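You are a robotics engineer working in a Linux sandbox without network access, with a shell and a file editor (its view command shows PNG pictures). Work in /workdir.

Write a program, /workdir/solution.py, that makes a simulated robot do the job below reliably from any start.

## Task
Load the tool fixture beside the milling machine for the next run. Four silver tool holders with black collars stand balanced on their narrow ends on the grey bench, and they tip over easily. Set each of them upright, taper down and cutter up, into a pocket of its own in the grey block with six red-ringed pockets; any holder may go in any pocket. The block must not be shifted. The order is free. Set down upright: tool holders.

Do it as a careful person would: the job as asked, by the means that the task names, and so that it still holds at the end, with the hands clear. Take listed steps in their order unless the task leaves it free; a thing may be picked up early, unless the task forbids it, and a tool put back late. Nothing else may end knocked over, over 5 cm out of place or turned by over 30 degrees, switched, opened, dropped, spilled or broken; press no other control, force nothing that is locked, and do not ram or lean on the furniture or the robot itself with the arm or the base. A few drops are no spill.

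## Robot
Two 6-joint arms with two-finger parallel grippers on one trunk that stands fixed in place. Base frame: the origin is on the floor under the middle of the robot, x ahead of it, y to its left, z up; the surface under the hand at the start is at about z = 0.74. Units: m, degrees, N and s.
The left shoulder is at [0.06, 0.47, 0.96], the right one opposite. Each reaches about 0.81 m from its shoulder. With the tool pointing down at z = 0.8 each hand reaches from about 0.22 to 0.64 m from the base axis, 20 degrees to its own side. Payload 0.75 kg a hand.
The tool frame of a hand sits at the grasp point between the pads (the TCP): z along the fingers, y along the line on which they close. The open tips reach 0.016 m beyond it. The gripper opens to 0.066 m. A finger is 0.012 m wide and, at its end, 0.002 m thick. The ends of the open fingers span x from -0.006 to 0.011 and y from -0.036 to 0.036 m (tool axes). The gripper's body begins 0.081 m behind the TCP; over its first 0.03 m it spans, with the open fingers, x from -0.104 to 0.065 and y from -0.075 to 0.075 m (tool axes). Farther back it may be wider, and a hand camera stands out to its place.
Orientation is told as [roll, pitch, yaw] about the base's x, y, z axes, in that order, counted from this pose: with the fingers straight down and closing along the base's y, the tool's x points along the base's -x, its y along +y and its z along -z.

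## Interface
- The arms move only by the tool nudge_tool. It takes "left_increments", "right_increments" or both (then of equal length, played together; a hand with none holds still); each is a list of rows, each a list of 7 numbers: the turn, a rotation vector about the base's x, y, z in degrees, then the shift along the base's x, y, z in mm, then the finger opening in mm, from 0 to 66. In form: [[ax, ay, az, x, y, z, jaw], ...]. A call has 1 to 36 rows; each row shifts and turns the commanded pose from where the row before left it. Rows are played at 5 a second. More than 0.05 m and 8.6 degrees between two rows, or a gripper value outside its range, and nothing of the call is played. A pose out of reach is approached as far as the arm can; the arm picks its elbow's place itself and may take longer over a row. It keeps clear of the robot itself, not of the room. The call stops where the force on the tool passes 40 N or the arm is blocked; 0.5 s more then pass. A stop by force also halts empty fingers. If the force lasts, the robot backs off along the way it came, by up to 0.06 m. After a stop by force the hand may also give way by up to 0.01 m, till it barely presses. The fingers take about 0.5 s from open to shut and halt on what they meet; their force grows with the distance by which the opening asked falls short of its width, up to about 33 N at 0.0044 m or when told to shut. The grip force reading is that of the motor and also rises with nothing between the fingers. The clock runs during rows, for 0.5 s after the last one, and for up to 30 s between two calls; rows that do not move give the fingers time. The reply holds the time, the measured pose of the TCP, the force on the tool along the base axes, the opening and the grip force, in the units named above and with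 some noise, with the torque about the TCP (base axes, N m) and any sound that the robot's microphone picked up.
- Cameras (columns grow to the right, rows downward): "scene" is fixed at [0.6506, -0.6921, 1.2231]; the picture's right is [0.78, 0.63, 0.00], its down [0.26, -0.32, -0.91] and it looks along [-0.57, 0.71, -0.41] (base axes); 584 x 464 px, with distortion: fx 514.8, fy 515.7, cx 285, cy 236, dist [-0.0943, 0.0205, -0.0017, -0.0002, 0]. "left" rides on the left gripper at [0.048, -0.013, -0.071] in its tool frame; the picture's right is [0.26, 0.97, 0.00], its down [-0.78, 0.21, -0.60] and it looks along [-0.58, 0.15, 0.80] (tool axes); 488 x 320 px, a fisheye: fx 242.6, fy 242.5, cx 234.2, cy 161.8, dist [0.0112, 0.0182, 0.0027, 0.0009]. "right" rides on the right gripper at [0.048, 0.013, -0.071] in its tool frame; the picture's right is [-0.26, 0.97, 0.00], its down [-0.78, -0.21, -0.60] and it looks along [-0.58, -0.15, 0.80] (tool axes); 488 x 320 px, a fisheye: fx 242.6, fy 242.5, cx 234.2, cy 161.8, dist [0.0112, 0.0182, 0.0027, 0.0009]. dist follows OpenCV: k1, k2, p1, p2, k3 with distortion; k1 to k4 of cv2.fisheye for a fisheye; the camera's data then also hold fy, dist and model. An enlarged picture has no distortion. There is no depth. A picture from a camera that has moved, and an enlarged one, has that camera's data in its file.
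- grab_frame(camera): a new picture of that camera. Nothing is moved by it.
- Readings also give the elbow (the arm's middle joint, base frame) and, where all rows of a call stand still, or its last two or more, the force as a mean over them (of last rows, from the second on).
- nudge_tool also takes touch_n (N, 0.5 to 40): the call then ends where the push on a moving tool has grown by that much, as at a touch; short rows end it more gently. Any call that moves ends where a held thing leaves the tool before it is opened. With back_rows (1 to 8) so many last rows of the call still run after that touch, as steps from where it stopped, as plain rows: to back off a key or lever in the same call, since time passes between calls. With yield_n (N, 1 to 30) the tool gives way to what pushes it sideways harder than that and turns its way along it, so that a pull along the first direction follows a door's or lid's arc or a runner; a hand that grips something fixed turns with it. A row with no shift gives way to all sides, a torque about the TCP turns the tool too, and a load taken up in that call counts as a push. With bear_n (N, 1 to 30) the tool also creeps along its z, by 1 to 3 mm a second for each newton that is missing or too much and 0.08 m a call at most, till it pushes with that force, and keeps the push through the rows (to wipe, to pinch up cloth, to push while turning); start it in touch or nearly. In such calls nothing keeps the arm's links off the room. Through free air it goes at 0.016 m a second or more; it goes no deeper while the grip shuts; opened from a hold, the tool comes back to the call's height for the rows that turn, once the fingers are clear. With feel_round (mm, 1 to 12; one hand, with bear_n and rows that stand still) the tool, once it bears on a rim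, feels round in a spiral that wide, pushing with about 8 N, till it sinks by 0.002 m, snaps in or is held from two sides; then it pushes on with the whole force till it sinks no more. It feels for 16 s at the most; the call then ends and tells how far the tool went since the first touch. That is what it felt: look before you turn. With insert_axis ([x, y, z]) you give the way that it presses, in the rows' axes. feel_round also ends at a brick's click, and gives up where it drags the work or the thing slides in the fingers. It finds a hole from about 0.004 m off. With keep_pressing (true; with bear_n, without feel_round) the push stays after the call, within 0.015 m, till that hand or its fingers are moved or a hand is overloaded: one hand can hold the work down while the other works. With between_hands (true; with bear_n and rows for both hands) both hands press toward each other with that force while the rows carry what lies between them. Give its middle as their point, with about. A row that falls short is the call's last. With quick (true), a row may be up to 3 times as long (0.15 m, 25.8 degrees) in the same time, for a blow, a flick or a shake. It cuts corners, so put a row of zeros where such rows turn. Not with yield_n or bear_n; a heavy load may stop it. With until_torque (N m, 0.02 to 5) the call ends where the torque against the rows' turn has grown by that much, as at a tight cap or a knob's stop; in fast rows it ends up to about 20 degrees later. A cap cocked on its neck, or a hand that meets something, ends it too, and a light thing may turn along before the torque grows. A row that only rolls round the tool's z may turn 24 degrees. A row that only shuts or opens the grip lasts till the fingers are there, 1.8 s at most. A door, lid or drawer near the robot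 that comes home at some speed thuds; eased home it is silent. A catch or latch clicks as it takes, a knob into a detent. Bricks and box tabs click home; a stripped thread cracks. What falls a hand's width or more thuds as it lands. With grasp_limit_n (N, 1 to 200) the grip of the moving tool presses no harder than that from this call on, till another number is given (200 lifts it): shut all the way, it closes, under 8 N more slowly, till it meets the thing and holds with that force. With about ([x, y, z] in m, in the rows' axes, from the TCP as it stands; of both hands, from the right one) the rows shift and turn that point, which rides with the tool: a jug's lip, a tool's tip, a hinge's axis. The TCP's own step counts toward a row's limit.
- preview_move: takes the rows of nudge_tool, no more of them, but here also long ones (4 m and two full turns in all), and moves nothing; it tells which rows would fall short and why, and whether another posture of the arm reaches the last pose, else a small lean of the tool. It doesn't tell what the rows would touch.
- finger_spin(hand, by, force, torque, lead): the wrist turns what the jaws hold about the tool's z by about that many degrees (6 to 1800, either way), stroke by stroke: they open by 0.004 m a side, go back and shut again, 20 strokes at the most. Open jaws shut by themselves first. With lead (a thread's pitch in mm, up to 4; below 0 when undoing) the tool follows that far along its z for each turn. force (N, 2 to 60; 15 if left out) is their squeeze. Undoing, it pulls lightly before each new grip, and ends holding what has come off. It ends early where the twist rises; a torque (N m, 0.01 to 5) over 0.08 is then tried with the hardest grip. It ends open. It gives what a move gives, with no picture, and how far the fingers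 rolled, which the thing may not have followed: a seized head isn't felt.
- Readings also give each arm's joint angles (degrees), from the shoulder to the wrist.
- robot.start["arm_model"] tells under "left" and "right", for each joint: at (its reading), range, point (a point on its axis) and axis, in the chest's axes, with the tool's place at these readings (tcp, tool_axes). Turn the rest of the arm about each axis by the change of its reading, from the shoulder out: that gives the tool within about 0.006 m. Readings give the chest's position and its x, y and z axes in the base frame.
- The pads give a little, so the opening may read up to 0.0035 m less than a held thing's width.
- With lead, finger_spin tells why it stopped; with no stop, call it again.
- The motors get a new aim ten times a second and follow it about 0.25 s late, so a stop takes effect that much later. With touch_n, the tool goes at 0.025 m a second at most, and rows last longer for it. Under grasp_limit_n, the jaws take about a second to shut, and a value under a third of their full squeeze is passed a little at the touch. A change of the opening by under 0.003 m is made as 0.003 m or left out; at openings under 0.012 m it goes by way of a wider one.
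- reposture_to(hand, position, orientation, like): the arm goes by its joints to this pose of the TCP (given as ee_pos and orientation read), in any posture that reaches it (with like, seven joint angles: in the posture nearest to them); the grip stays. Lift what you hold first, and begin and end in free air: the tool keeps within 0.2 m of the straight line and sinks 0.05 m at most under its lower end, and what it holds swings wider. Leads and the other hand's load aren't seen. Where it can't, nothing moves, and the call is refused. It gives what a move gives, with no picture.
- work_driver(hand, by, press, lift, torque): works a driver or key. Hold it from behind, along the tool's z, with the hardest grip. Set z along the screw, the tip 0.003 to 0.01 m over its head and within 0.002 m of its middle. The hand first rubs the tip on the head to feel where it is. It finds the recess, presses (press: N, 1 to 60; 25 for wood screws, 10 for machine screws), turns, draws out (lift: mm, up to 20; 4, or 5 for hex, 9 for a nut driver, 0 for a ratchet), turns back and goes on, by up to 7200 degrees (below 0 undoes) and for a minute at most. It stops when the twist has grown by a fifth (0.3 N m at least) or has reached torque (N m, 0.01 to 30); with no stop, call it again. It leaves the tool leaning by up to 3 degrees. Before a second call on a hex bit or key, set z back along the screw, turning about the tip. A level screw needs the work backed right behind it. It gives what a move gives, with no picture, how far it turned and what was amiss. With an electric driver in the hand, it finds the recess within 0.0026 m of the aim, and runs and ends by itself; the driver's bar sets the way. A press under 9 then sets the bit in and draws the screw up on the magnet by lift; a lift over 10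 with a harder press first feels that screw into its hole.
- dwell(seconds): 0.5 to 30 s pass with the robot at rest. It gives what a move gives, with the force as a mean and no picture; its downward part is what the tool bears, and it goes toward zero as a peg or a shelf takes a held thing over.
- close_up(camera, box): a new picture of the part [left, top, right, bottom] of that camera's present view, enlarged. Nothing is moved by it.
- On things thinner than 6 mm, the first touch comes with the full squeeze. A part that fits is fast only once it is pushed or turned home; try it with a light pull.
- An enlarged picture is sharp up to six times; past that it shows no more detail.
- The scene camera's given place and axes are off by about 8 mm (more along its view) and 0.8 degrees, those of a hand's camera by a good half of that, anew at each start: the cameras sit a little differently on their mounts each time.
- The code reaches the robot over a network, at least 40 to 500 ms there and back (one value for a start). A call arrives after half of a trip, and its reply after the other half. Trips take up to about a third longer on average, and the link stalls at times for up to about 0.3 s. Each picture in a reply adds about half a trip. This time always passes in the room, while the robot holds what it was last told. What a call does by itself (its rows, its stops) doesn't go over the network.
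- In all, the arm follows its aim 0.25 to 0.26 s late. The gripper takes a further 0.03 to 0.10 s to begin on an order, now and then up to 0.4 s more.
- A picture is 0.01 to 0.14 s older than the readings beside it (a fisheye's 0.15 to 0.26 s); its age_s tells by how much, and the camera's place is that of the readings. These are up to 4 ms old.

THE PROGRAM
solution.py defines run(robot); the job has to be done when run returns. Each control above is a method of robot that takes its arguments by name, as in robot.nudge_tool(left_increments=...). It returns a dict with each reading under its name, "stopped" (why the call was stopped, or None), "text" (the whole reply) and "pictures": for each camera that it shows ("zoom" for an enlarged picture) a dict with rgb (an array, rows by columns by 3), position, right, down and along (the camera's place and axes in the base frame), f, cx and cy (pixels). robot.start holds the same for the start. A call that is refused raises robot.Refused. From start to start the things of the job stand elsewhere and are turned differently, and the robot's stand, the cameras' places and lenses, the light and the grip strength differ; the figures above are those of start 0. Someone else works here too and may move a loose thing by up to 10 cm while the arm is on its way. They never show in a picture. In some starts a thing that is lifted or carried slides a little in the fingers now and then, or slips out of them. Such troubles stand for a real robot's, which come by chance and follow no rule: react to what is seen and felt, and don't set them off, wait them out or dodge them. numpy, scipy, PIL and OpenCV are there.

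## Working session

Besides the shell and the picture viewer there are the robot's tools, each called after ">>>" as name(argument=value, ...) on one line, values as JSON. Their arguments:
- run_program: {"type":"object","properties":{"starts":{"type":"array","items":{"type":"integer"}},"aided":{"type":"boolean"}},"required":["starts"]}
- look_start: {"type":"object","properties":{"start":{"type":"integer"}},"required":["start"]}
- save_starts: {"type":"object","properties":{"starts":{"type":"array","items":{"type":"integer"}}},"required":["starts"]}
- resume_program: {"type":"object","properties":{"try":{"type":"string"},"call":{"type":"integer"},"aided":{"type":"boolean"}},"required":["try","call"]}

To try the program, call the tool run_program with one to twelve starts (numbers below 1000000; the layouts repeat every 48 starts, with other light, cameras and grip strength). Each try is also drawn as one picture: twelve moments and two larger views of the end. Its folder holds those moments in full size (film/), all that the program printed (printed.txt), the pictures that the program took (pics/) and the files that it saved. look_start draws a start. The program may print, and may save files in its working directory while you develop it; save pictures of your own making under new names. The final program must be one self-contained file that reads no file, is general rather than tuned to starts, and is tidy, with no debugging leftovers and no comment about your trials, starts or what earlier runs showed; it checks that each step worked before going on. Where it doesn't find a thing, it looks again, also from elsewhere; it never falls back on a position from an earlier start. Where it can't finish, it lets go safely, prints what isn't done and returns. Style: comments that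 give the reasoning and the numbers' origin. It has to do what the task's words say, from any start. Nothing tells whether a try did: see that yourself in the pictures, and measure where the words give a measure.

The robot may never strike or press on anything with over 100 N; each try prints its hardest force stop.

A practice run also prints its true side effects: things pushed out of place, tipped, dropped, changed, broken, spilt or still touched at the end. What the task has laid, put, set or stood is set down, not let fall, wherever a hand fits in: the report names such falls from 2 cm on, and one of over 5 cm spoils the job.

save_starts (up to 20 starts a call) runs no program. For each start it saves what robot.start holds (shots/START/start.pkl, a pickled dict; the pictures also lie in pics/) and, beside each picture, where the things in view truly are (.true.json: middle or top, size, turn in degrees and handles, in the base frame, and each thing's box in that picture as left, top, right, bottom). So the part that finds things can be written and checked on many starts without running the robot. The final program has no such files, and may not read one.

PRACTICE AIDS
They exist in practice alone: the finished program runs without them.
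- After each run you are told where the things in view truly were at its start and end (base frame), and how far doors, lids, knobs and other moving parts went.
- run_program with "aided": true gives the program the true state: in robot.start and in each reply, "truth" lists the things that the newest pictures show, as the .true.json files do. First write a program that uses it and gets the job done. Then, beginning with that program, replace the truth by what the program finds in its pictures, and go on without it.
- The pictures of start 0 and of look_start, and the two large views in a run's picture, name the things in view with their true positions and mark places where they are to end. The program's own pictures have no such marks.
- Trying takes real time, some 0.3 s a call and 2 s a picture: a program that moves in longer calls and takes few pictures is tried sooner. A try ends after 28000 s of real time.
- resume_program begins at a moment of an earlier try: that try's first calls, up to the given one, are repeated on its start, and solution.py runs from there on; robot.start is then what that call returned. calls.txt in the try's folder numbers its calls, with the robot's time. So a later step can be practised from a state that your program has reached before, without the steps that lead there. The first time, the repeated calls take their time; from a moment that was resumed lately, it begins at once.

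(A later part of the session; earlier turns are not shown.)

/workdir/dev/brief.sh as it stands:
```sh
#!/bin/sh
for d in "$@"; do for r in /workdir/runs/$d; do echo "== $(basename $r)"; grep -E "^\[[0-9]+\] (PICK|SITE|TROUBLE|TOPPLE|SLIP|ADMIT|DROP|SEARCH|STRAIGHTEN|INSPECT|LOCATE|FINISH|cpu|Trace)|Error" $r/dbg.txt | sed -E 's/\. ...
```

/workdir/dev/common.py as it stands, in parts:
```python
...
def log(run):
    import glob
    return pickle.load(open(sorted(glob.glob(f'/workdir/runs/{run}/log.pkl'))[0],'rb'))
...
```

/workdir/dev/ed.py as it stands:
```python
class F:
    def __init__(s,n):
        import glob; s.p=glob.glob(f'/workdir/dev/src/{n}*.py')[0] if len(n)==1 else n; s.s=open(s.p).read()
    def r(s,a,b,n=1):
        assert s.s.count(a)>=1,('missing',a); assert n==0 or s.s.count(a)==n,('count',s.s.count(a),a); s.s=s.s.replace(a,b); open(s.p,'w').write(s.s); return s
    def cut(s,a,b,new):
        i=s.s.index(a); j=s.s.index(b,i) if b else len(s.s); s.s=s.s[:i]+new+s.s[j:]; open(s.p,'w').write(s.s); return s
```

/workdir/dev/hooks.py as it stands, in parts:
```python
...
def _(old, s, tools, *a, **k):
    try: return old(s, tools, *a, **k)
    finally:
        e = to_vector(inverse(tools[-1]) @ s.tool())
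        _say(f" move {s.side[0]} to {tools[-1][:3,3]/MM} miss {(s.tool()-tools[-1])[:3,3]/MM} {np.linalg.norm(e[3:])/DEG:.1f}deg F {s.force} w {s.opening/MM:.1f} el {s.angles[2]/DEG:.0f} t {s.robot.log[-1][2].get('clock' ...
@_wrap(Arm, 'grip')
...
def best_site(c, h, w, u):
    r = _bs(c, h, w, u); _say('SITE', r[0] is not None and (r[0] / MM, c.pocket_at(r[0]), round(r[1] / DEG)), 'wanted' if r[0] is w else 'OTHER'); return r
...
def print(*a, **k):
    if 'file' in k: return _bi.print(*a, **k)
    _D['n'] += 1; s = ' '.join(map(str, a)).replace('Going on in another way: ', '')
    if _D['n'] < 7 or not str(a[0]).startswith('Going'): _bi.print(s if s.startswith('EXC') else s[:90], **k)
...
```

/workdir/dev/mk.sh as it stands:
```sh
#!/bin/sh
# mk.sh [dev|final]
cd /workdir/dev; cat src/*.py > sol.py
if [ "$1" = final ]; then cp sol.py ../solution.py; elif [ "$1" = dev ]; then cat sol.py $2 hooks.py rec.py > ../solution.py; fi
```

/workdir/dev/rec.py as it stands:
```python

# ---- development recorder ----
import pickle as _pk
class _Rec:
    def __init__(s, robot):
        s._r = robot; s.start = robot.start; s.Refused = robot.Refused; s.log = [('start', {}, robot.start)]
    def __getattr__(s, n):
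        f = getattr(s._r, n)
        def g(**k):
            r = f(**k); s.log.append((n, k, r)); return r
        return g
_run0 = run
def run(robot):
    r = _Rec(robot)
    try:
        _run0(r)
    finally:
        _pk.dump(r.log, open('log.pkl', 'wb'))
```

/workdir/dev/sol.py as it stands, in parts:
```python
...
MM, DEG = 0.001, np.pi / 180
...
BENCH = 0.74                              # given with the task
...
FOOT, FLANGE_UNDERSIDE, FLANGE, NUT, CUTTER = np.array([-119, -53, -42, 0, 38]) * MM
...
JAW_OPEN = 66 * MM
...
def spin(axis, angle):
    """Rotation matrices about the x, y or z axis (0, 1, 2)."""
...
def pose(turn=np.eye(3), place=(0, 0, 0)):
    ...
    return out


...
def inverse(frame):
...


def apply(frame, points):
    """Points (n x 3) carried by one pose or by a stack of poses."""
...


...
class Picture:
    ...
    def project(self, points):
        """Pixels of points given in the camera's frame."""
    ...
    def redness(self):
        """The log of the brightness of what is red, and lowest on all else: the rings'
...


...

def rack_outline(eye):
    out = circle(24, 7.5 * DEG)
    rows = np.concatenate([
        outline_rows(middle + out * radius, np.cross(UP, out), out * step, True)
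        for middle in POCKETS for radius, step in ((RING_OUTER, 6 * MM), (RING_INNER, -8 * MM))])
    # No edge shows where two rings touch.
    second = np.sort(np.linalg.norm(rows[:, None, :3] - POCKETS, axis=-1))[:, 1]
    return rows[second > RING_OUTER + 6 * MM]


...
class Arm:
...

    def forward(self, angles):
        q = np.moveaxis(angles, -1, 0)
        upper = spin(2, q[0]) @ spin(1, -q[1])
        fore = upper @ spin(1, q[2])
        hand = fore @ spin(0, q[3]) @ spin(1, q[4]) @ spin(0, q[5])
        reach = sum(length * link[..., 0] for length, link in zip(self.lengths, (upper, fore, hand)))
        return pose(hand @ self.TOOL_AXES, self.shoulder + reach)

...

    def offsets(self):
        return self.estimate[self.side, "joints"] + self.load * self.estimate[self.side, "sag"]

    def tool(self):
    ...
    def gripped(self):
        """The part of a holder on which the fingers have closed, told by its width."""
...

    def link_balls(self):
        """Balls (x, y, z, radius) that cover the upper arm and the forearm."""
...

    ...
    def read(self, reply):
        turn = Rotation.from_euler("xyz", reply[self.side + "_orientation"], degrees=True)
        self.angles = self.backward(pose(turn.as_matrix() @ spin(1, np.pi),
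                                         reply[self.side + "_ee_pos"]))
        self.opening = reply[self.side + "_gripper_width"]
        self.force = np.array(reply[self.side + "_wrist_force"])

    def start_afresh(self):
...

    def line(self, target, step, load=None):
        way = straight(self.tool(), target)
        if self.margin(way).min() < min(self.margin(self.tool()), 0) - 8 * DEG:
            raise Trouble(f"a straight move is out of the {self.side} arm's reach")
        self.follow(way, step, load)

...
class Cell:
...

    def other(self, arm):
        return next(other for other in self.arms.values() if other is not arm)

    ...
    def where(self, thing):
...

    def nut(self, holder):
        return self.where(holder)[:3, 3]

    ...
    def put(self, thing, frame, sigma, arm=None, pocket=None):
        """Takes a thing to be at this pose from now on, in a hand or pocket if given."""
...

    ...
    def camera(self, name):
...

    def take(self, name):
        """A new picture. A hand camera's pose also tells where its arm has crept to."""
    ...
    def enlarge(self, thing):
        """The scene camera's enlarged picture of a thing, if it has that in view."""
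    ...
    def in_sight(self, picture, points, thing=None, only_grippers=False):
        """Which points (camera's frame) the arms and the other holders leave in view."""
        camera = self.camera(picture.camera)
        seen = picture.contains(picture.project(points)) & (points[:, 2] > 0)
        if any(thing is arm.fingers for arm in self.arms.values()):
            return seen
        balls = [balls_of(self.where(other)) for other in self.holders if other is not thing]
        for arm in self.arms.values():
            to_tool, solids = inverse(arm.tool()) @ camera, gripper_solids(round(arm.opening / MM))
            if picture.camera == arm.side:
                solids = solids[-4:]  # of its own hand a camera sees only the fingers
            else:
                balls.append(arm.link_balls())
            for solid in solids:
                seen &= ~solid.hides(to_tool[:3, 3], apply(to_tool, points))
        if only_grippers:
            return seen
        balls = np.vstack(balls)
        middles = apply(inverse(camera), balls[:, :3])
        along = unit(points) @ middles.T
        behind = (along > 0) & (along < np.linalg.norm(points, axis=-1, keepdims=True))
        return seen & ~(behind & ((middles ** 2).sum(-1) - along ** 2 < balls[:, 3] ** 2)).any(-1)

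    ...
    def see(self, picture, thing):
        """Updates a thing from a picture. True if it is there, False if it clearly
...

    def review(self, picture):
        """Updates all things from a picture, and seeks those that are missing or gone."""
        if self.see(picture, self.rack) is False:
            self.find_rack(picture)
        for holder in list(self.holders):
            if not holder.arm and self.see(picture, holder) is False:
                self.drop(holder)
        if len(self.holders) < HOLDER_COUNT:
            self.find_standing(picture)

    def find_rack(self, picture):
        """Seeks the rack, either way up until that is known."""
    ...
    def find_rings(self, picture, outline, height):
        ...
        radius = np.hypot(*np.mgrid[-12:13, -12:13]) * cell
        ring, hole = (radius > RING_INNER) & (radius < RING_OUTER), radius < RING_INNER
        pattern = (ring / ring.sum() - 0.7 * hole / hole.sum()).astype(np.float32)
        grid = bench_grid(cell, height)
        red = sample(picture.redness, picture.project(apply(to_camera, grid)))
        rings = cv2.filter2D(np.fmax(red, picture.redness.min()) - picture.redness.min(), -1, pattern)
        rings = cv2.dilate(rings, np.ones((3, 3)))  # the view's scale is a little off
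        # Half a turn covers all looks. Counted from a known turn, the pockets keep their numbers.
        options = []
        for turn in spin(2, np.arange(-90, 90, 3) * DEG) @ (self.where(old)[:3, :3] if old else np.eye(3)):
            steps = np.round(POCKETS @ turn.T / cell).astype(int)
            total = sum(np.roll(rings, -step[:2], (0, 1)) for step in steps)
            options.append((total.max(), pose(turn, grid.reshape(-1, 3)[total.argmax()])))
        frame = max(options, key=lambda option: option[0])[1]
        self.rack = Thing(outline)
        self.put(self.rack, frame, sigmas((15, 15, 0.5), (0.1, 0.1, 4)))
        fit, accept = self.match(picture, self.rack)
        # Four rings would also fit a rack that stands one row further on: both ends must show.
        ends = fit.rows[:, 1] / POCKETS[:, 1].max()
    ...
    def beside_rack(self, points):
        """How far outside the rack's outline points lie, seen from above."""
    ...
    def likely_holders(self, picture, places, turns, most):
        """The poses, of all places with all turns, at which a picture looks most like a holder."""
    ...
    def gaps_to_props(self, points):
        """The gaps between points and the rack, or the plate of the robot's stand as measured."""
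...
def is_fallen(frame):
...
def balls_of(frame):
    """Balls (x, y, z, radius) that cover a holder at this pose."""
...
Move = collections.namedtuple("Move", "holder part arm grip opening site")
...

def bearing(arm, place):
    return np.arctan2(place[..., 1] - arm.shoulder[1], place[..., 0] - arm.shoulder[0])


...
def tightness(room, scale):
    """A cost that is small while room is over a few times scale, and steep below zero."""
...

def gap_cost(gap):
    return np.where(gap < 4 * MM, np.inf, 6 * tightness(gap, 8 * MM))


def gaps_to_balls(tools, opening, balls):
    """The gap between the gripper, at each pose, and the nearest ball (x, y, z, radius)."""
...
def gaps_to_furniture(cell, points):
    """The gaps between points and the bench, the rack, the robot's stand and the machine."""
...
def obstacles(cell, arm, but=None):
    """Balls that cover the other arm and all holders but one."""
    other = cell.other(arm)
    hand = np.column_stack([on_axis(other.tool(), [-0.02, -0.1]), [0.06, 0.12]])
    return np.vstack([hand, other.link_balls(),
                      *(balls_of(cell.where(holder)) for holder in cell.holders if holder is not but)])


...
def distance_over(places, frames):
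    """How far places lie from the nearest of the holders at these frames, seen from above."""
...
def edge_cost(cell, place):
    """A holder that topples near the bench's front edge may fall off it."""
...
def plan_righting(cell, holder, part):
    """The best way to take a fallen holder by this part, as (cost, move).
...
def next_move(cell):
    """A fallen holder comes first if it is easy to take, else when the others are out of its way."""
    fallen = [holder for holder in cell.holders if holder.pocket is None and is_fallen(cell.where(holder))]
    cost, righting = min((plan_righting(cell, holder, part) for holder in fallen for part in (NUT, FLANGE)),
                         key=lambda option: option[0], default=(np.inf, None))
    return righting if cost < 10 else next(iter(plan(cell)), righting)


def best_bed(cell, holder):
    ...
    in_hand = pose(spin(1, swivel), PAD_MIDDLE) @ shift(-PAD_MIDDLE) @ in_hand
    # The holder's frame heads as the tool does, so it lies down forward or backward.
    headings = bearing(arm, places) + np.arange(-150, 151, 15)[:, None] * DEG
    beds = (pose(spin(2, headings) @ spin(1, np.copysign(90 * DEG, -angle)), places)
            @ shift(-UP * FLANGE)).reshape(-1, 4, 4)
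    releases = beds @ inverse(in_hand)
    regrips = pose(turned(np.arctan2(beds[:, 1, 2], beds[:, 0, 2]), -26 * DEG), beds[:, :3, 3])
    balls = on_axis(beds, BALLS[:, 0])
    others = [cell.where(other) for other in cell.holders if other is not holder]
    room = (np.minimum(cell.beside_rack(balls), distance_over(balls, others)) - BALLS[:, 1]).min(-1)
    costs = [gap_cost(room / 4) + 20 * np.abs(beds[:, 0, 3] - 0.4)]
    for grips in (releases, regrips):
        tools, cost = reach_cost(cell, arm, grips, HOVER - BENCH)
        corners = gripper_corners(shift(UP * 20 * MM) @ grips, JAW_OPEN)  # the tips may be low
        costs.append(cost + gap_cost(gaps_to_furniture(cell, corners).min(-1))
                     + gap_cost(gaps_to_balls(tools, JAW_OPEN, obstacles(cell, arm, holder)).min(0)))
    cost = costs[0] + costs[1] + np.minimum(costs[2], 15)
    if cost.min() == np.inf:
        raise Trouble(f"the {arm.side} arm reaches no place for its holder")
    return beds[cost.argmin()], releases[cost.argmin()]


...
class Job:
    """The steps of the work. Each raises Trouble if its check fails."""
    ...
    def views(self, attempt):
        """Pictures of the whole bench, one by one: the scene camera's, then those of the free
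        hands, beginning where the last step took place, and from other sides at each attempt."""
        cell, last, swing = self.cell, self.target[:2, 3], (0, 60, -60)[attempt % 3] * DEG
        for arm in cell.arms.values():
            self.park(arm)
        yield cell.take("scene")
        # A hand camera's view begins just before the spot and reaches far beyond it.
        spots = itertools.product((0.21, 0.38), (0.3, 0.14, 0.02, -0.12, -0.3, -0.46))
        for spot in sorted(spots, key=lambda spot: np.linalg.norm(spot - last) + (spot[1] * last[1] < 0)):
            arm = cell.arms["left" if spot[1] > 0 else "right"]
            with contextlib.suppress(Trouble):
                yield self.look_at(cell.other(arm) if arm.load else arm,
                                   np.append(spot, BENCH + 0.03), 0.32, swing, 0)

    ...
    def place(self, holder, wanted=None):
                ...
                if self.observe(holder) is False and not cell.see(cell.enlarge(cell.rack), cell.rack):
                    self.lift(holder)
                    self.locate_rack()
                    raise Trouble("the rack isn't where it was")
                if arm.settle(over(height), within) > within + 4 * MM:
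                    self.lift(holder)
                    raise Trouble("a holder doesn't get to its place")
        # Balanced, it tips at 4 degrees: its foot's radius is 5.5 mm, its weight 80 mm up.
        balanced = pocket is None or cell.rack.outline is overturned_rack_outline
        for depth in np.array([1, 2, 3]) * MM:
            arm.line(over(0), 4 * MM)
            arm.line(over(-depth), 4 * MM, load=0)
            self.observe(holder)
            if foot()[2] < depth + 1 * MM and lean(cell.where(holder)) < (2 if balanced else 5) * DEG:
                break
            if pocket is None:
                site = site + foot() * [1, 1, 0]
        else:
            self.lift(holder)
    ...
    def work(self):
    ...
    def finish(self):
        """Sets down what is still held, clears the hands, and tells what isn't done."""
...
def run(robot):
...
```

```bash
cd /workdir/dev; ./brief.sh 021_start61 021_start66 021_start69 021_start70
```

```text
== 021_start61
[19] PICK h0 right [0 12 0] open 66 at [373 -399 859 ] lean 0;[34] TOPPLE 91 12;[37] DROP [375 -387 932];[37] TROUBLE a holder has slipped out of the fingers;[40] SEARCH;[46] ADMIT [471 -266 757] lean 98
[46] PICK h0 right [0 34 0] open 66 at [390 50 859 ] lean 0;[60] SITE (array([306.3, -201.7, 863 ]), 0, 87) wanted
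[78] PICK h2 left [-40 34 0 ] open 66 at [315 190 859] lean 0;[97] TOPPLE 162 23;[100] DROP [304 192 943];[100] TROUBLE a holder has slipped out of the fingers;[103] SEARCH
[130] PICK h1 left [30 34 0 ] open 66 at [474 106 858] lean 0;[145] SITE (array([376.8, -80.7, 862]), 2, -60) wanted;[167] INSPECT
[170] PICK h2 right [-131 -17 -15] open 60 at [473 -267 757] lean 98;[186] SITE False wanted;[191] TROUBLE the right arm was stopped: stopped in row 6 (right hand): the held thing left the tool; the commanded pose is now th;[192] DROP [395 -542 860];[192] TROUBLE a holder has slipped out of the fingers;[196] SEARCH;[200] ADMIT [397 -541 763] lean 89
[223] PICK h2 right [-83 -34 0 ] open 52 at [400 -543 758 ] lean 89;[241] SITE (array([403 , -176.5, 862]), 4, 61) OTHER;[260] INSPECT;[264] SEARCH;[291] INSPECT;[296] SEARCH;[323] INSPECT;[328] SEARCH;[355] INSPECT;[360] FINISH;[361] cpu 621 clock 1419.2;
== 021_start66
[19] PICK h1 right [0 24 0] open 66 at [257 92 858] lean 0;[34] TOPPLE 87 41;[37] DROP [254 106 968];[37] TROUBLE a holder has slipped out of the fingers;[39] SEARCH;[41] DROP [221 191 859];[43] ADMIT [308 161 766 ] lean 89
[66] PICK h0 right [0 12 0] open 66 at [397 -415 859] lean 0;[80] SITE (array([359.5, -159.3, 863]), 3, 46) wanted
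[98] PICK h1 left [-20 12 0] open 66 at [399 250 859] lean 0;[117] TOPPLE 194 24;[120] DROP [388 244 946];[120] TROUBLE a holder has slipped out of the fingers;[123] SEARCH;[131] ADMIT [237 304 760] lean 92
[150] PICK h1 left [94 -34 0 ] open 52 at [308 160 763] lean 90;[171] SITE (array([255.3, -42.7, 863]), 2, -69) OTHER
[193] PICK h2 left [-158 6 -8 ] open 52 at [237 306 763] lean 91;[210] SITE (array([400., 280., 859]), None, 51) OTHER
[229] PICK h2 left [40 24 0 ] open 66 at [400 280 859] lean 0;[245] SITE (array([322.4, -24.2, 863]), 5, -112) wanted;[267] INSPECT;[270] SEARCH;[297] INSPECT;[300] SEARCH;[327] INSPECT;[330] SEARCH;[357] INSPECT;[360] FINISH;[361] cpu 613 clock 1224.5;
== 021_start69
[19] PICK h0 right [10 12 0] open 66 at [411 -305 859 ] lean 0;[37] TOPPLE 92 23;[40] DROP [412 -290 941];[40] TROUBLE a holder has slipped out of the fingers;[43] SEARCH
[70] PICK h0 right [0 24 0] open 66 at [285 89 859] lean 0;[86] SITE (array([371.5, -182.2, 862]), 3, 13) wanted
[104] PICK h1 left [40 24 0 ] open 66 at [382 209 859 ] lean 0;[120] TOPPLE 260 15;[123] DROP [379 193 935];[123] TROUBLE a holder has slipped out of the fingers;[126] SEARCH;[130] ADMIT [261 97 760] lean 90
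[153] PICK h2 left [-75 -2 0 ] open 52 at [261 98 761] lean 90;[174] SITE (array([321.6, -34 , 863 ]), 2, -103) OTHER;[196] INSPECT
[200] PICK h2 right [0 12 0] open 52 at [321 -33 864] lean 1;[215] SITE (array([302.2, -172.7, 863]), 0, 21) wanted
[234] PICK h1 left [-20 24 0] open 66 at [470 223 858] lean 0;[250] SITE (array([321.5, -34.1, 863 ]), 2, -63) wanted;[271] INSPECT;[274] SEARCH;[301] INSPECT;[304] SEARCH;[332] INSPECT;[335] SEARCH;[362] INSPECT;[365] FINISH;[366] cpu 582 clock 1204.4;
== 021_start70
[19] PICK h0 right [-10 24 0] open 66 at [284 14 859] lean 0;[35] TOPPLE 33 13;[38] DROP [296 25 940];[38] TROUBLE a holder has slipped out of the fingers;[41] SEARCH
[68] PICK h0 right [0 12 0] open 66 at [423 -287 859] lean 0;[82] SITE (array([403.5, -80.3, 863]), 0, 49) wanted
[104] PICK h1 left [40 24 0 ] open 66 at [382 163 859] lean 0;[120] TOPPLE -85 26;[123] DROP [383 152 951];[123] TROUBLE a holder has slipped out of the fingers;[125] SEARCH;[127] DROP [453 200 859];[129] ADMIT [406 379 763] lean 89;[129] ADMIT [549 179 758] lean 98
[152] PICK h1 left [83 -34 0 ] open 52 at [406 378 762] lean 90;[170] SITE (array([413.7, 58.6, 863]), 2, -49) OTHER;[189] INSPECT;[192] DROP [550 178 757];[192] SEARCH;[196] ADMIT [550 179 758 ] lean 98;[204] ADMIT [483 116 824] lean 65
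[204] PICK h3 left [-63 -1 7] open 52 at [483 116 824] lean 65;[206] DROP [483 116 825 ];[207] TROUBLE a holder isn't where it was;[208] SEARCH;[233] ADMIT [423 -163 855] lean 65
[233] PICK h3 right [-174 -33 -14] open 52 at [423 -163 855] lean 65;[235] DROP [423 -163 855];[236] TROUBLE a holder isn't where it was;[237] SEARCH;[262] ADMIT [484 116 823] lean 68
[262] PICK h3 left [-62 6 7] open 52 at [484 116 823] lean 68;[264] DROP [484 116 823];[265] TROUBLE a holder isn't where it was;[266] SEARCH;[293] INSPECT;[295] DROP [549 178 757];[295] SEARCH;[299] ADMIT [550 178 758] lean 98;[320] ADMIT [579 -616 760] lean 93
[320] PICK h3 right [-84 -34 8 ] open 52 at [579 -616 760] lean 93;[322] DROP [579 -616 760];[323] TROUBLE a holder isn't where it was;[324] SEARCH;[351] INSPECT;[354] DROP [550 178 758 ];[354] SEARCH;[371] ADMIT [549 179 758] lean 98;[381] INSPECT;[384] DROP [550 179 757];[384] FINISH;[385] cpu 916 clock 1575.0;
```

```bash
cd /workdir/dev; cat > e4.py <<'E'
from ed import F
F('b').r("        self.surprise = np.sqrt(offset @ prior @ offset)\n","")
F('e').r("[0.43, 0.43]  # its known x; at first the middle of the hands' reach","[0.39, 0.43]  # its known x; at first about the middle of the reach")
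F('g').cut("def run(robot):",None,'''def run(robot):
    job = Job(robot)
    try:
        job.work()
    except Exception as error:  # whatever it is, no holder may be left in a hand
        print(f"Giving up: {error!r}.")
    job.finish()
''')
E
python e4.py; ./mk.sh; awk 'length>100{print FILENAME": "FNR": "$0}' src/*.py | sed 's/src\///; s/_[a-z]*.py//'; python -m pyflakes sol.py 2>&1 | head; python - <<'E'
import ast,collections,re
s=open('/workdir/dev/sol.py').read(); t=ast.parse(s)
names=collections.Counter(re.findall(r'[A-Za-z_]\w*',s))
print([n for n in {x.id for x in ast.walk(t) if isinstance(x,ast.Name) and isinstance(x.ctx,ast.Store)}|{x.name for x in ast.walk(t) if isinstance(x,(ast.FunctionDef,ast.ClassDef))}|{x.attr for x in ast.walk(t) if isinstance(x,ast.Attribute) and isinstance(x.ctx,ast.Store)} if names[n]<2])
for f in ast.walk(t):
    if isinstance(f,ast.FunctionDef):
        st={x.id for x in ast.walk(f) if isinstance(x,ast.Name) and isinstance(x.ctx,ast.Store)}|{a.arg for a in f.args.args}
        ld={x.id for x in ast.walk(f) if isinstance(x,ast.Name) and isinstance(x.ctx,ast.Load)}
        if st-ld-{'_','self'}: print(f.name,st-ld-{'_','self'})
E
```

```text
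b: 172:     return np.where(signed, step, np.minimum(np.abs(step), 0.5)).sum(-1) / np.where(signed, 1, 0.5).sum()
d: 38:         reach = sum(length * link[..., 0] for length, link in zip(self.lengths, (upper, fore, hand)))
d: 71:         middles = np.vstack([np.linspace(self.shoulder, elbow, 7), np.linspace(elbow, wrist, 7)[1:]])
d: 113:         return np.hstack([offset.T, np.eye(6), np.diag(way * friction * DEG), np.diag(weight * DEG)])
d: 130:             rows = int(max(np.linalg.norm(jump[:3]) / (step + 6 * MM if len(aims) == 1 else 47 * MM),
d: 152:         self.lag_covariance[6:12, 6:12] += np.eye(6) * min(0.04 * DEG + 0.005 * distance, 0.2 * DEG) ** 2
d: 155:         gain = self.lag_covariance @ terms.T @ np.linalg.inv(terms @ self.lag_covariance @ terms.T + noise)
e: 81:         self.put(holder, pose(np.column_stack([ahead, across, np.cross(ahead, across)]), nut), sigma, arm)
e: 105:         pixels = view.project(apply(inverse(self.camera("scene")) @ self.where(thing), around.corners))
e: 178:         return False if not blurred and (fit.share < 0.25 or fit.share + fit.contrast < 0.7) else None
e: 205:         rings = cv2.filter2D(np.fmax(red, picture.redness.min()) - picture.redness.min(), -1, pattern)
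e: 209:         for turn in spin(2, np.arange(-90, 90, 3) * DEG) @ (self.where(old)[:3, :3] if old else np.eye(3)):
e: 219:         if min((ends > 0.6).sum(), (ends < -0.6).sum()) > 25 and fit.share > 0.6 and fit.contrast > 0.75:
e: 278:         frames = self.likely_holders(picture, places[self.beside_rack(places) > 10 * MM], np.eye(3), 7)
e: 292:         for height, leans in ((20, [94]), (45, [75]), (80, [55, 94]), (105, [30, 75]), (140, [20, 50])):
e: 309:                 fits.append((fit.share + fit.contrast, frame, sigma, self.camera(picture.camera) @ fit.frame))
e: 326:         gaps = np.min([balls[:, 2] - BENCH, self.gaps_to_props(balls[:, :3]), apart.min(1, initial=1)], 0)
f: 80:                       *(balls_of(cell.where(holder)) for holder in cell.holders if holder is not but)])
f: 264:         (1, -1), np.arange(-50, 61, 8) * DEG, np.arange(-48, 49, 8) * DEG, np.arange(0, 11, 2) * MM))
f: 287:             gaps = gaps_to_balls(tools[:, chosen], opening, np.vstack([rim, obstacles(cell, arm, holder)]))
f: 289:             options.append((cost.min(), Move(holder, part, arm, grips[chosen[cost.argmin()]], opening, None)))
f: 294:     """A fallen holder comes first if it is easy to take, else when the others are out of its way."""
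f: 295:     fallen = [holder for holder in cell.holders if holder.pocket is None and is_fallen(cell.where(holder))]
f: 296:     cost, righting = min((plan_righting(cell, holder, part) for holder in fallen for part in (NUT, FLANGE)),
f: 325:                      + gap_cost(gaps_to_balls(tools, JAW_OPEN, obstacles(cell, arm, holder)).min(0)))
f: 355:                     costs += 2 * tightness(min(cell.beside_rack(place), distance_over(place, others)), 0.1)
g: 71:         for spot in sorted(spots, key=lambda spot: np.linalg.norm(spot - last) + (spot[1] * last[1] < 0)):
g: 80:         pictures = itertools.chain([cell.take("scene")] if cell.rack else [], self.views(self.setbacks))
g: 155:             if not (cell.see(cell.take(arm.side), holder) or cell.see(cell.enlarge(holder), holder)):
g: 215:         site, heading = best_site(cell, holder, wanted, arm.gripped() == CUTTER or self.setbacks > 3)
g: 239:                 if self.observe(holder) is False and not cell.see(cell.enlarge(cell.rack), cell.rack):
g: 252:             if foot()[2] < depth + 1 * MM and lean(cell.where(holder)) < (2 if balanced else 5) * DEG:
python3.13: No module named pyflakes
['__getitem__', 'force']
rack_outline {'eye'}
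```

```bash
cd /workdir/dev; export OMP_NUM_THREADS=1 OPENBLAS_NUM_THREADS=1; cat > e5.py <<'E'
from ed import F
F('b').r('''    return np.where(signed, step, np.minimum(np.abs(step), 0.5)).sum(-1) / np.where(signed, 1, 0.5).sum()
''','''    score = np.where(signed, step, np.minimum(np.abs(step), 0.5))
    return score.sum(-1) / np.where(signed, 1, 0.5).sum()
''').r('''def rack_outline(eye):
''','''def rack_outline(eye):
    """The rims of the rings, which are the same from wherever the eye is."""
''')
F('d').r('''        reach = sum(length * link[..., 0] for length, link in zip(self.lengths, (upper, fore, hand)))
''','''        reach = np.stack([link[..., 0] for link in (upper, fore, hand)], -1) @ self.lengths
''').r('''        middles = np.vstack([np.linspace(self.shoulder, elbow, 7), np.linspace(elbow, wrist, 7)[1:]])
''','''        middles = np.vstack([np.linspace(self.shoulder, elbow, 6, endpoint=False),
                             np.linspace(elbow, wrist, 7)])
''').r('''        return np.hstack([offset.T, np.eye(6), np.diag(way * friction * DEG), np.diag(weight * DEG)])
''','''        return np.hstack([offset.T, np.eye(6),
                          np.diag(way * friction * DEG), np.diag(weight * DEG)])
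''').r('''            rows = int(max(np.linalg.norm(jump[:3]) / (step + 6 * MM if len(aims) == 1 else 47 * MM),
''','''            longest = step + 6 * MM if len(aims) == 1 else 47 * MM
            rows = int(max(np.linalg.norm(jump[:3]) / longest,
''').r('''        self.lag_covariance[6:12, 6:12] += np.eye(6) * min(0.04 * DEG + 0.005 * distance, 0.2 * DEG) ** 2
''','''        drift = min(0.04 * DEG + 0.005 * distance, 0.2 * DEG)  # of the joints' offsets
        self.lag_covariance[6:12, 6:12] += np.eye(6) * drift ** 2
''').r('''        gain = self.lag_covariance @ terms.T @ np.linalg.inv(terms @ self.lag_covariance @ terms.T + noise)
''','''        spread = terms @ self.lag_covariance @ terms.T + noise
        gain = self.lag_covariance @ terms.T @ np.linalg.inv(spread)
''').r('''        self.force = np.array(reply[self.side + "_wrist_force"])
''','').r('''    def forward(self, angles):
''','''    def forward(self, angles):
        """The tool poses for joint angles."""
''').r('''    def offsets(self):
''','''    def offsets(self):
        """By how much the joints' true angles exceed their readings."""
''').r('''    def line(self, target, step, load=None):
''','''    def line(self, target, step, load=None):
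        """A straight move; load (0 or 1) tells that the hand gives up or takes a holder's weight."""
'''.replace("tells that the hand gives up or takes a holder's weight","is whether the hand bears a holder from now on"))
F('hooks.py').r("F {s.force}","F {np.array(s.robot.log[-1][2].get(s.side+'_wrist_force'))}")
F('e').r('''        self.put(holder, pose(np.column_stack([ahead, across, np.cross(ahead, across)]), nut), sigma, arm)
''','''        turn = np.column_stack([ahead, across, np.cross(ahead, across)])
        self.put(holder, pose(turn, nut), sigma, arm)
''').r('''        pixels = view.project(apply(inverse(self.camera("scene")) @ self.where(thing), around.corners))
''','''        corners = apply(inverse(self.camera("scene")) @ self.where(thing), around.corners)
        pixels = view.project(corners)
''').r('''        return False if not blurred and (fit.share < 0.25 or fit.share + fit.contrast < 0.7) else None
''','''        absent = fit.share < 0.25 or fit.share + fit.contrast < 0.7
        return False if absent and not blurred else None
''').r('''        rings = cv2.filter2D(np.fmax(red, picture.redness.min()) - picture.redness.min(), -1, pattern)
''','''        rings = cv2.filter2D(np.fmax(red - picture.redness.min(), 0), -1, pattern)
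''').r('''        options = []
        for turn in spin(2, np.arange(-90, 90, 3) * DEG) @ (self.where(old)[:3, :3] if old else np.eye(3)):
''','''        options, known = [], self.where(old)[:3, :3] if old else np.eye(3)
        for turn in spin(2, np.arange(-90, 90, 3) * DEG) @ known:
''').r('''        if min((ends > 0.6).sum(), (ends < -0.6).sum()) > 25 and fit.share > 0.6 and fit.contrast > 0.75:
''','''        both_ends = min((ends > 0.6).sum(), (ends < -0.6).sum()) > 25
        if both_ends and fit.share > 0.6 and fit.contrast > 0.75:
''').r('''        frames = self.likely_holders(picture, places[self.beside_rack(places) > 10 * MM], np.eye(3), 7)
''','''        places = places[self.beside_rack(places) > 10 * MM]
        frames = self.likely_holders(picture, places, np.eye(3), 7)
''').r('''        for height, leans in ((20, [94]), (45, [75]), (80, [55, 94]), (105, [30, 75]), (140, [20, 50])):
''','''        for height, leans in ((20, [94]), (45, [75]), (80, [55, 94]),
                              (105, [30, 75]), (140, [20, 50])):
''').r('''                fits.append((fit.share + fit.contrast, frame, sigma, self.camera(picture.camera) @ fit.frame))
''','''                found = self.camera(picture.camera) @ fit.frame
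                fits.append((fit.share + fit.contrast, frame, sigma, found))
''').r('''        gaps = np.min([balls[:, 2] - BENCH, self.gaps_to_props(balls[:, :3]), apart.min(1, initial=1)], 0)
''','''        gaps = np.min([balls[:, 2] - BENCH, self.gaps_to_props(balls[:, :3]),
                       apart.min(1, initial=1)], axis=0)
''').r('''    def nut(self, holder):
''','''    def others(self, holder):
        """The poses of all holders but this one."""
        return [self.where(other) for other in self.holders if other is not holder]

    def nut(self, holder):
''').r("[balls_of(self.where(other)) for other in self.holders if other is not thing]","[balls_of(frame) for frame in self.others(thing)]").r("def other(self, arm)","def other_arm(self, arm)")
F('f').r('''    return np.vstack([hand, other.link_balls(),
                      *(balls_of(cell.where(holder)) for holder in cell.holders if holder is not but)])
''','''    return np.vstack([hand, other.link_balls(), *map(balls_of, cell.others(but))])
''').r("[cell.where(other) for other in cell.holders if other is not holder]","cell.others(holder)",2).r("cell.other(","cell.other_arm(",0
).r('''        (1, -1), np.arange(-50, 61, 8) * DEG, np.arange(-48, 49, 8) * DEG, np.arange(0, 11, 2) * MM))
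''','''        (1, -1), np.arange(-50, 61, 8) * DEG,
        np.arange(-48, 49, 8) * DEG, np.arange(0, 11, 2) * MM))
''').r('''            gaps = gaps_to_balls(tools[:, chosen], opening, np.vstack([rim, obstacles(cell, arm, holder)]))
''','''            balls = np.vstack([rim, obstacles(cell, arm, holder)])
            gaps = gaps_to_balls(tools[:, chosen], opening, balls)
''').r('''            options.append((cost.min(), Move(holder, part, arm, grips[chosen[cost.argmin()]], opening, None)))
''','''            grip = grips[chosen[cost.argmin()]]
            options.append((cost.min(), Move(holder, part, arm, grip, opening, None)))
''').cut('''    """A fallen holder comes first''','''                         key=lambda option: option[0], default''','''    """A fallen holder comes first if it is easy to take, else once the others are seated."""
    fallen = [holder for holder in cell.holders
              if holder.pocket is None and is_fallen(cell.where(holder))]
    cost, righting = min((plan_righting(cell, holder, part)
                          for holder in fallen for part in (NUT, FLANGE)),
''').r('''        costs.append(cost + gap_cost(gaps_to_furniture(cell, corners).min(-1))
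                     + gap_cost(gaps_to_balls(tools, JAW_OPEN, obstacles(cell, arm, holder)).min(0)))
''','''        gaps = gaps_to_balls(tools, JAW_OPEN, obstacles(cell, arm, holder)).min(0)
        costs.append(cost + gap_cost(gaps_to_furniture(cell, corners).min(-1)) + gap_cost(gaps))
''').r('''                    costs += 2 * tightness(min(cell.beside_rack(place), distance_over(place, others)), 0.1)
                    costs += edge_cost(cell, place)
''','''                    room = min(cell.beside_rack(place), distance_over(place, others))
                    costs += 2 * tightness(room, 0.1) + edge_cost(cell, place)
''').r('''def gap_cost(gap):
''','''def gap_cost(gap):
    """The hand is steered to within about 3 mm, so a gap under 4 mm is ruled out."""
''').r('''def bearing(arm, place):
''','''def bearing(arm, place):
    """The direction of a place from the arm's shoulder, seen from above."""
''')
F('g').r("cell.other(","cell.other_arm(",0).r('''        spots = itertools.product((0.21, 0.38), (0.3, 0.14, 0.02, -0.12, -0.3, -0.46))
        for spot in sorted(spots, key=lambda spot: np.linalg.norm(spot - last) + (spot[1] * last[1] < 0)):
''','''        spots = list(itertools.product((0.21, 0.38), (0.3, 0.14, 0.02, -0.12, -0.3, -0.46)))
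        spots.sort(key=lambda spot: (spot[1] * last[1] < 0, np.linalg.norm(spot - last)))
        for spot in spots:
''').r('''        pictures = itertools.chain([cell.take("scene")] if cell.rack else [], self.views(self.setbacks))
        if not any(cell.find_rack(picture) for picture in pictures):
''','''        first = [cell.take("scene")] if cell.rack else []
        if not any(map(cell.find_rack, itertools.chain(first, self.views(self.setbacks)))):
''').r('''            if not (cell.see(cell.take(arm.side), holder) or cell.see(cell.enlarge(holder), holder)):
''','''            if not (cell.see(cell.take(arm.side), holder) or cell.see_enlarged(holder)):
''').r("cell.see(cell.enlarge(cell.rack), cell.rack)","cell.see_enlarged(cell.rack)",2).r('''        site, heading = best_site(cell, holder, wanted, arm.gripped() == CUTTER or self.setbacks > 3)
''','''        urgent = arm.gripped() == CUTTER or self.setbacks > 3  # then it goes down close by
        site, heading = best_site(cell, holder, wanted, urgent)
''').r('''        balanced = pocket is None or cell.rack.outline is overturned_rack_outline
''','''        balanced = pocket is None or cell.rack.outline is overturned_rack_outline
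        most_lean = (2 if balanced else 5) * DEG
''').r("< (2 if balanced else 5) * DEG:","< most_lean:")
F('e').r('''    def review(self, picture):
''','''    def see_enlarged(self, thing):
        return self.see(self.enlarge(thing), thing)

    def review(self, picture):
''')
E
python e5.py; ./mk.sh; awk 'length>100{print FILENAME": "FNR": "$0}' src/*.py; cat rec.py; cat > replay.py <<'E'
from common import *; import sys, sol
L=log(sys.argv[1])
class R:
    class Refused(Exception): pass
    start=L[0][2]; i=0; worst=0
    def __getattr__(s,n):
        def f(**k):
            s.i+=1; m,kk,r=L[s.i]; assert m==n,(s.i,m,n)
            for a in k:
                if 'incr' in a:
                    assert np.shape(k[a])==np.shape(kk[a]),(s.i,); R.worst=max(R.worst,np.abs(np.array(k[a])-kk[a]).max())
            return r
        return f
r=R(); sol.run(r); print(r.i,len(L),R.worst)
E
python replay.py 021_start9
```

```text
# ---- development recorder ----
import pickle as _pk
class _Rec:
    def __init__(s, robot):
        s._r = robot; s.start = robot.start; s.Refused = robot.Refused; s.log = [('start', {}, robot.start)]
    def __getattr__(s, n):
        f = getattr(s._r, n)
        def g(**k):
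            r = f(**k); s.log.append((n, k, r)); return r
        return g
_run0 = run
def run(robot):
    r = _Rec(robot)
    try:
        _run0(r)
    finally:
        _pk.dump(r.log, open('log.pkl', 'wb'))
Giving up: AssertionError((145,)).Traceback (most recent call last):
  File "/workdir/dev/replay.py", line 14, in <module>
    r=R(); sol.run(r); print(r.i,len(L),R.worst)
           ~~~~~~~^^^
  File "/workdir/dev/sol.py", line 1745, in run
    job.finish()
    ~~~~~~~~~~^^
  File "/workdir/dev/sol.py", line 1729, in finish
    arm.line(shift(-UP * cell.room_under(holder)) @ arm.tool(), 6 * MM)
    ~~~~~~~~^^^^^^^^^^^^^^^^^^^^^^^^^^^^^^^^^^^^^^^^^^^^^^^^^^^^^^^^^^^
  File "/workdir/dev/sol.py", line 660, in line
    self.follow(way, step, load)
    ~~~~~~~~~~~^^^^^^^^^^^^^^^^^
  File "/workdir/dev/sol.py", line 606, in follow
    self.send(aims[1:] + aims[-1:], [self.jaw] * len(aims))
    ~~~~~~~~~^^^^^^^^^^^^^^^^^^^^^^^^^^^^^^^^^^^^^^^^^^^^^^
  File "/workdir/dev/sol.py", line 644, in send
    reply = self.robot.nudge_tool(**{self.side + "_increments": rows.tolist()})
  File "/workdir/dev/replay.py", line 11, in f
    assert np.shape(k[a])==np.shape(kk[a]),(s.i,); R.worst=max(R.worst,np.abs(np.array(k[a])-kk[a]).max())
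           ^^^^^^^^^^^^^^^^^^^^^^^^^^^^^^^
AssertionError: (146,)
```

```bash
cd /workdir/dev; export OMP_NUM_THREADS=1 OPENBLAS_NUM_THREADS=1; sed -i 's/            return r$/            s.i%12 or print(s.i,R.worst)\n            return r/' replay.py; python replay.py 021_start9 2>&1 | head -14; ./mk.sh dev
```

```text
12 1.0223710766865679e-07
24 0.007234816697510027
36 0.014948169135166722
48 0.014948169135166722
60 0.02640029011630185
72 0.02640029011630185
84 0.2081776555035444
96 0.2081776555035444
108 0.2081776555035444
120 0.2081776555035444
132 0.2081776555035444
144 0.2081776555035444
Giving up: AssertionError((145,)).
Traceback (most recent call last):
```

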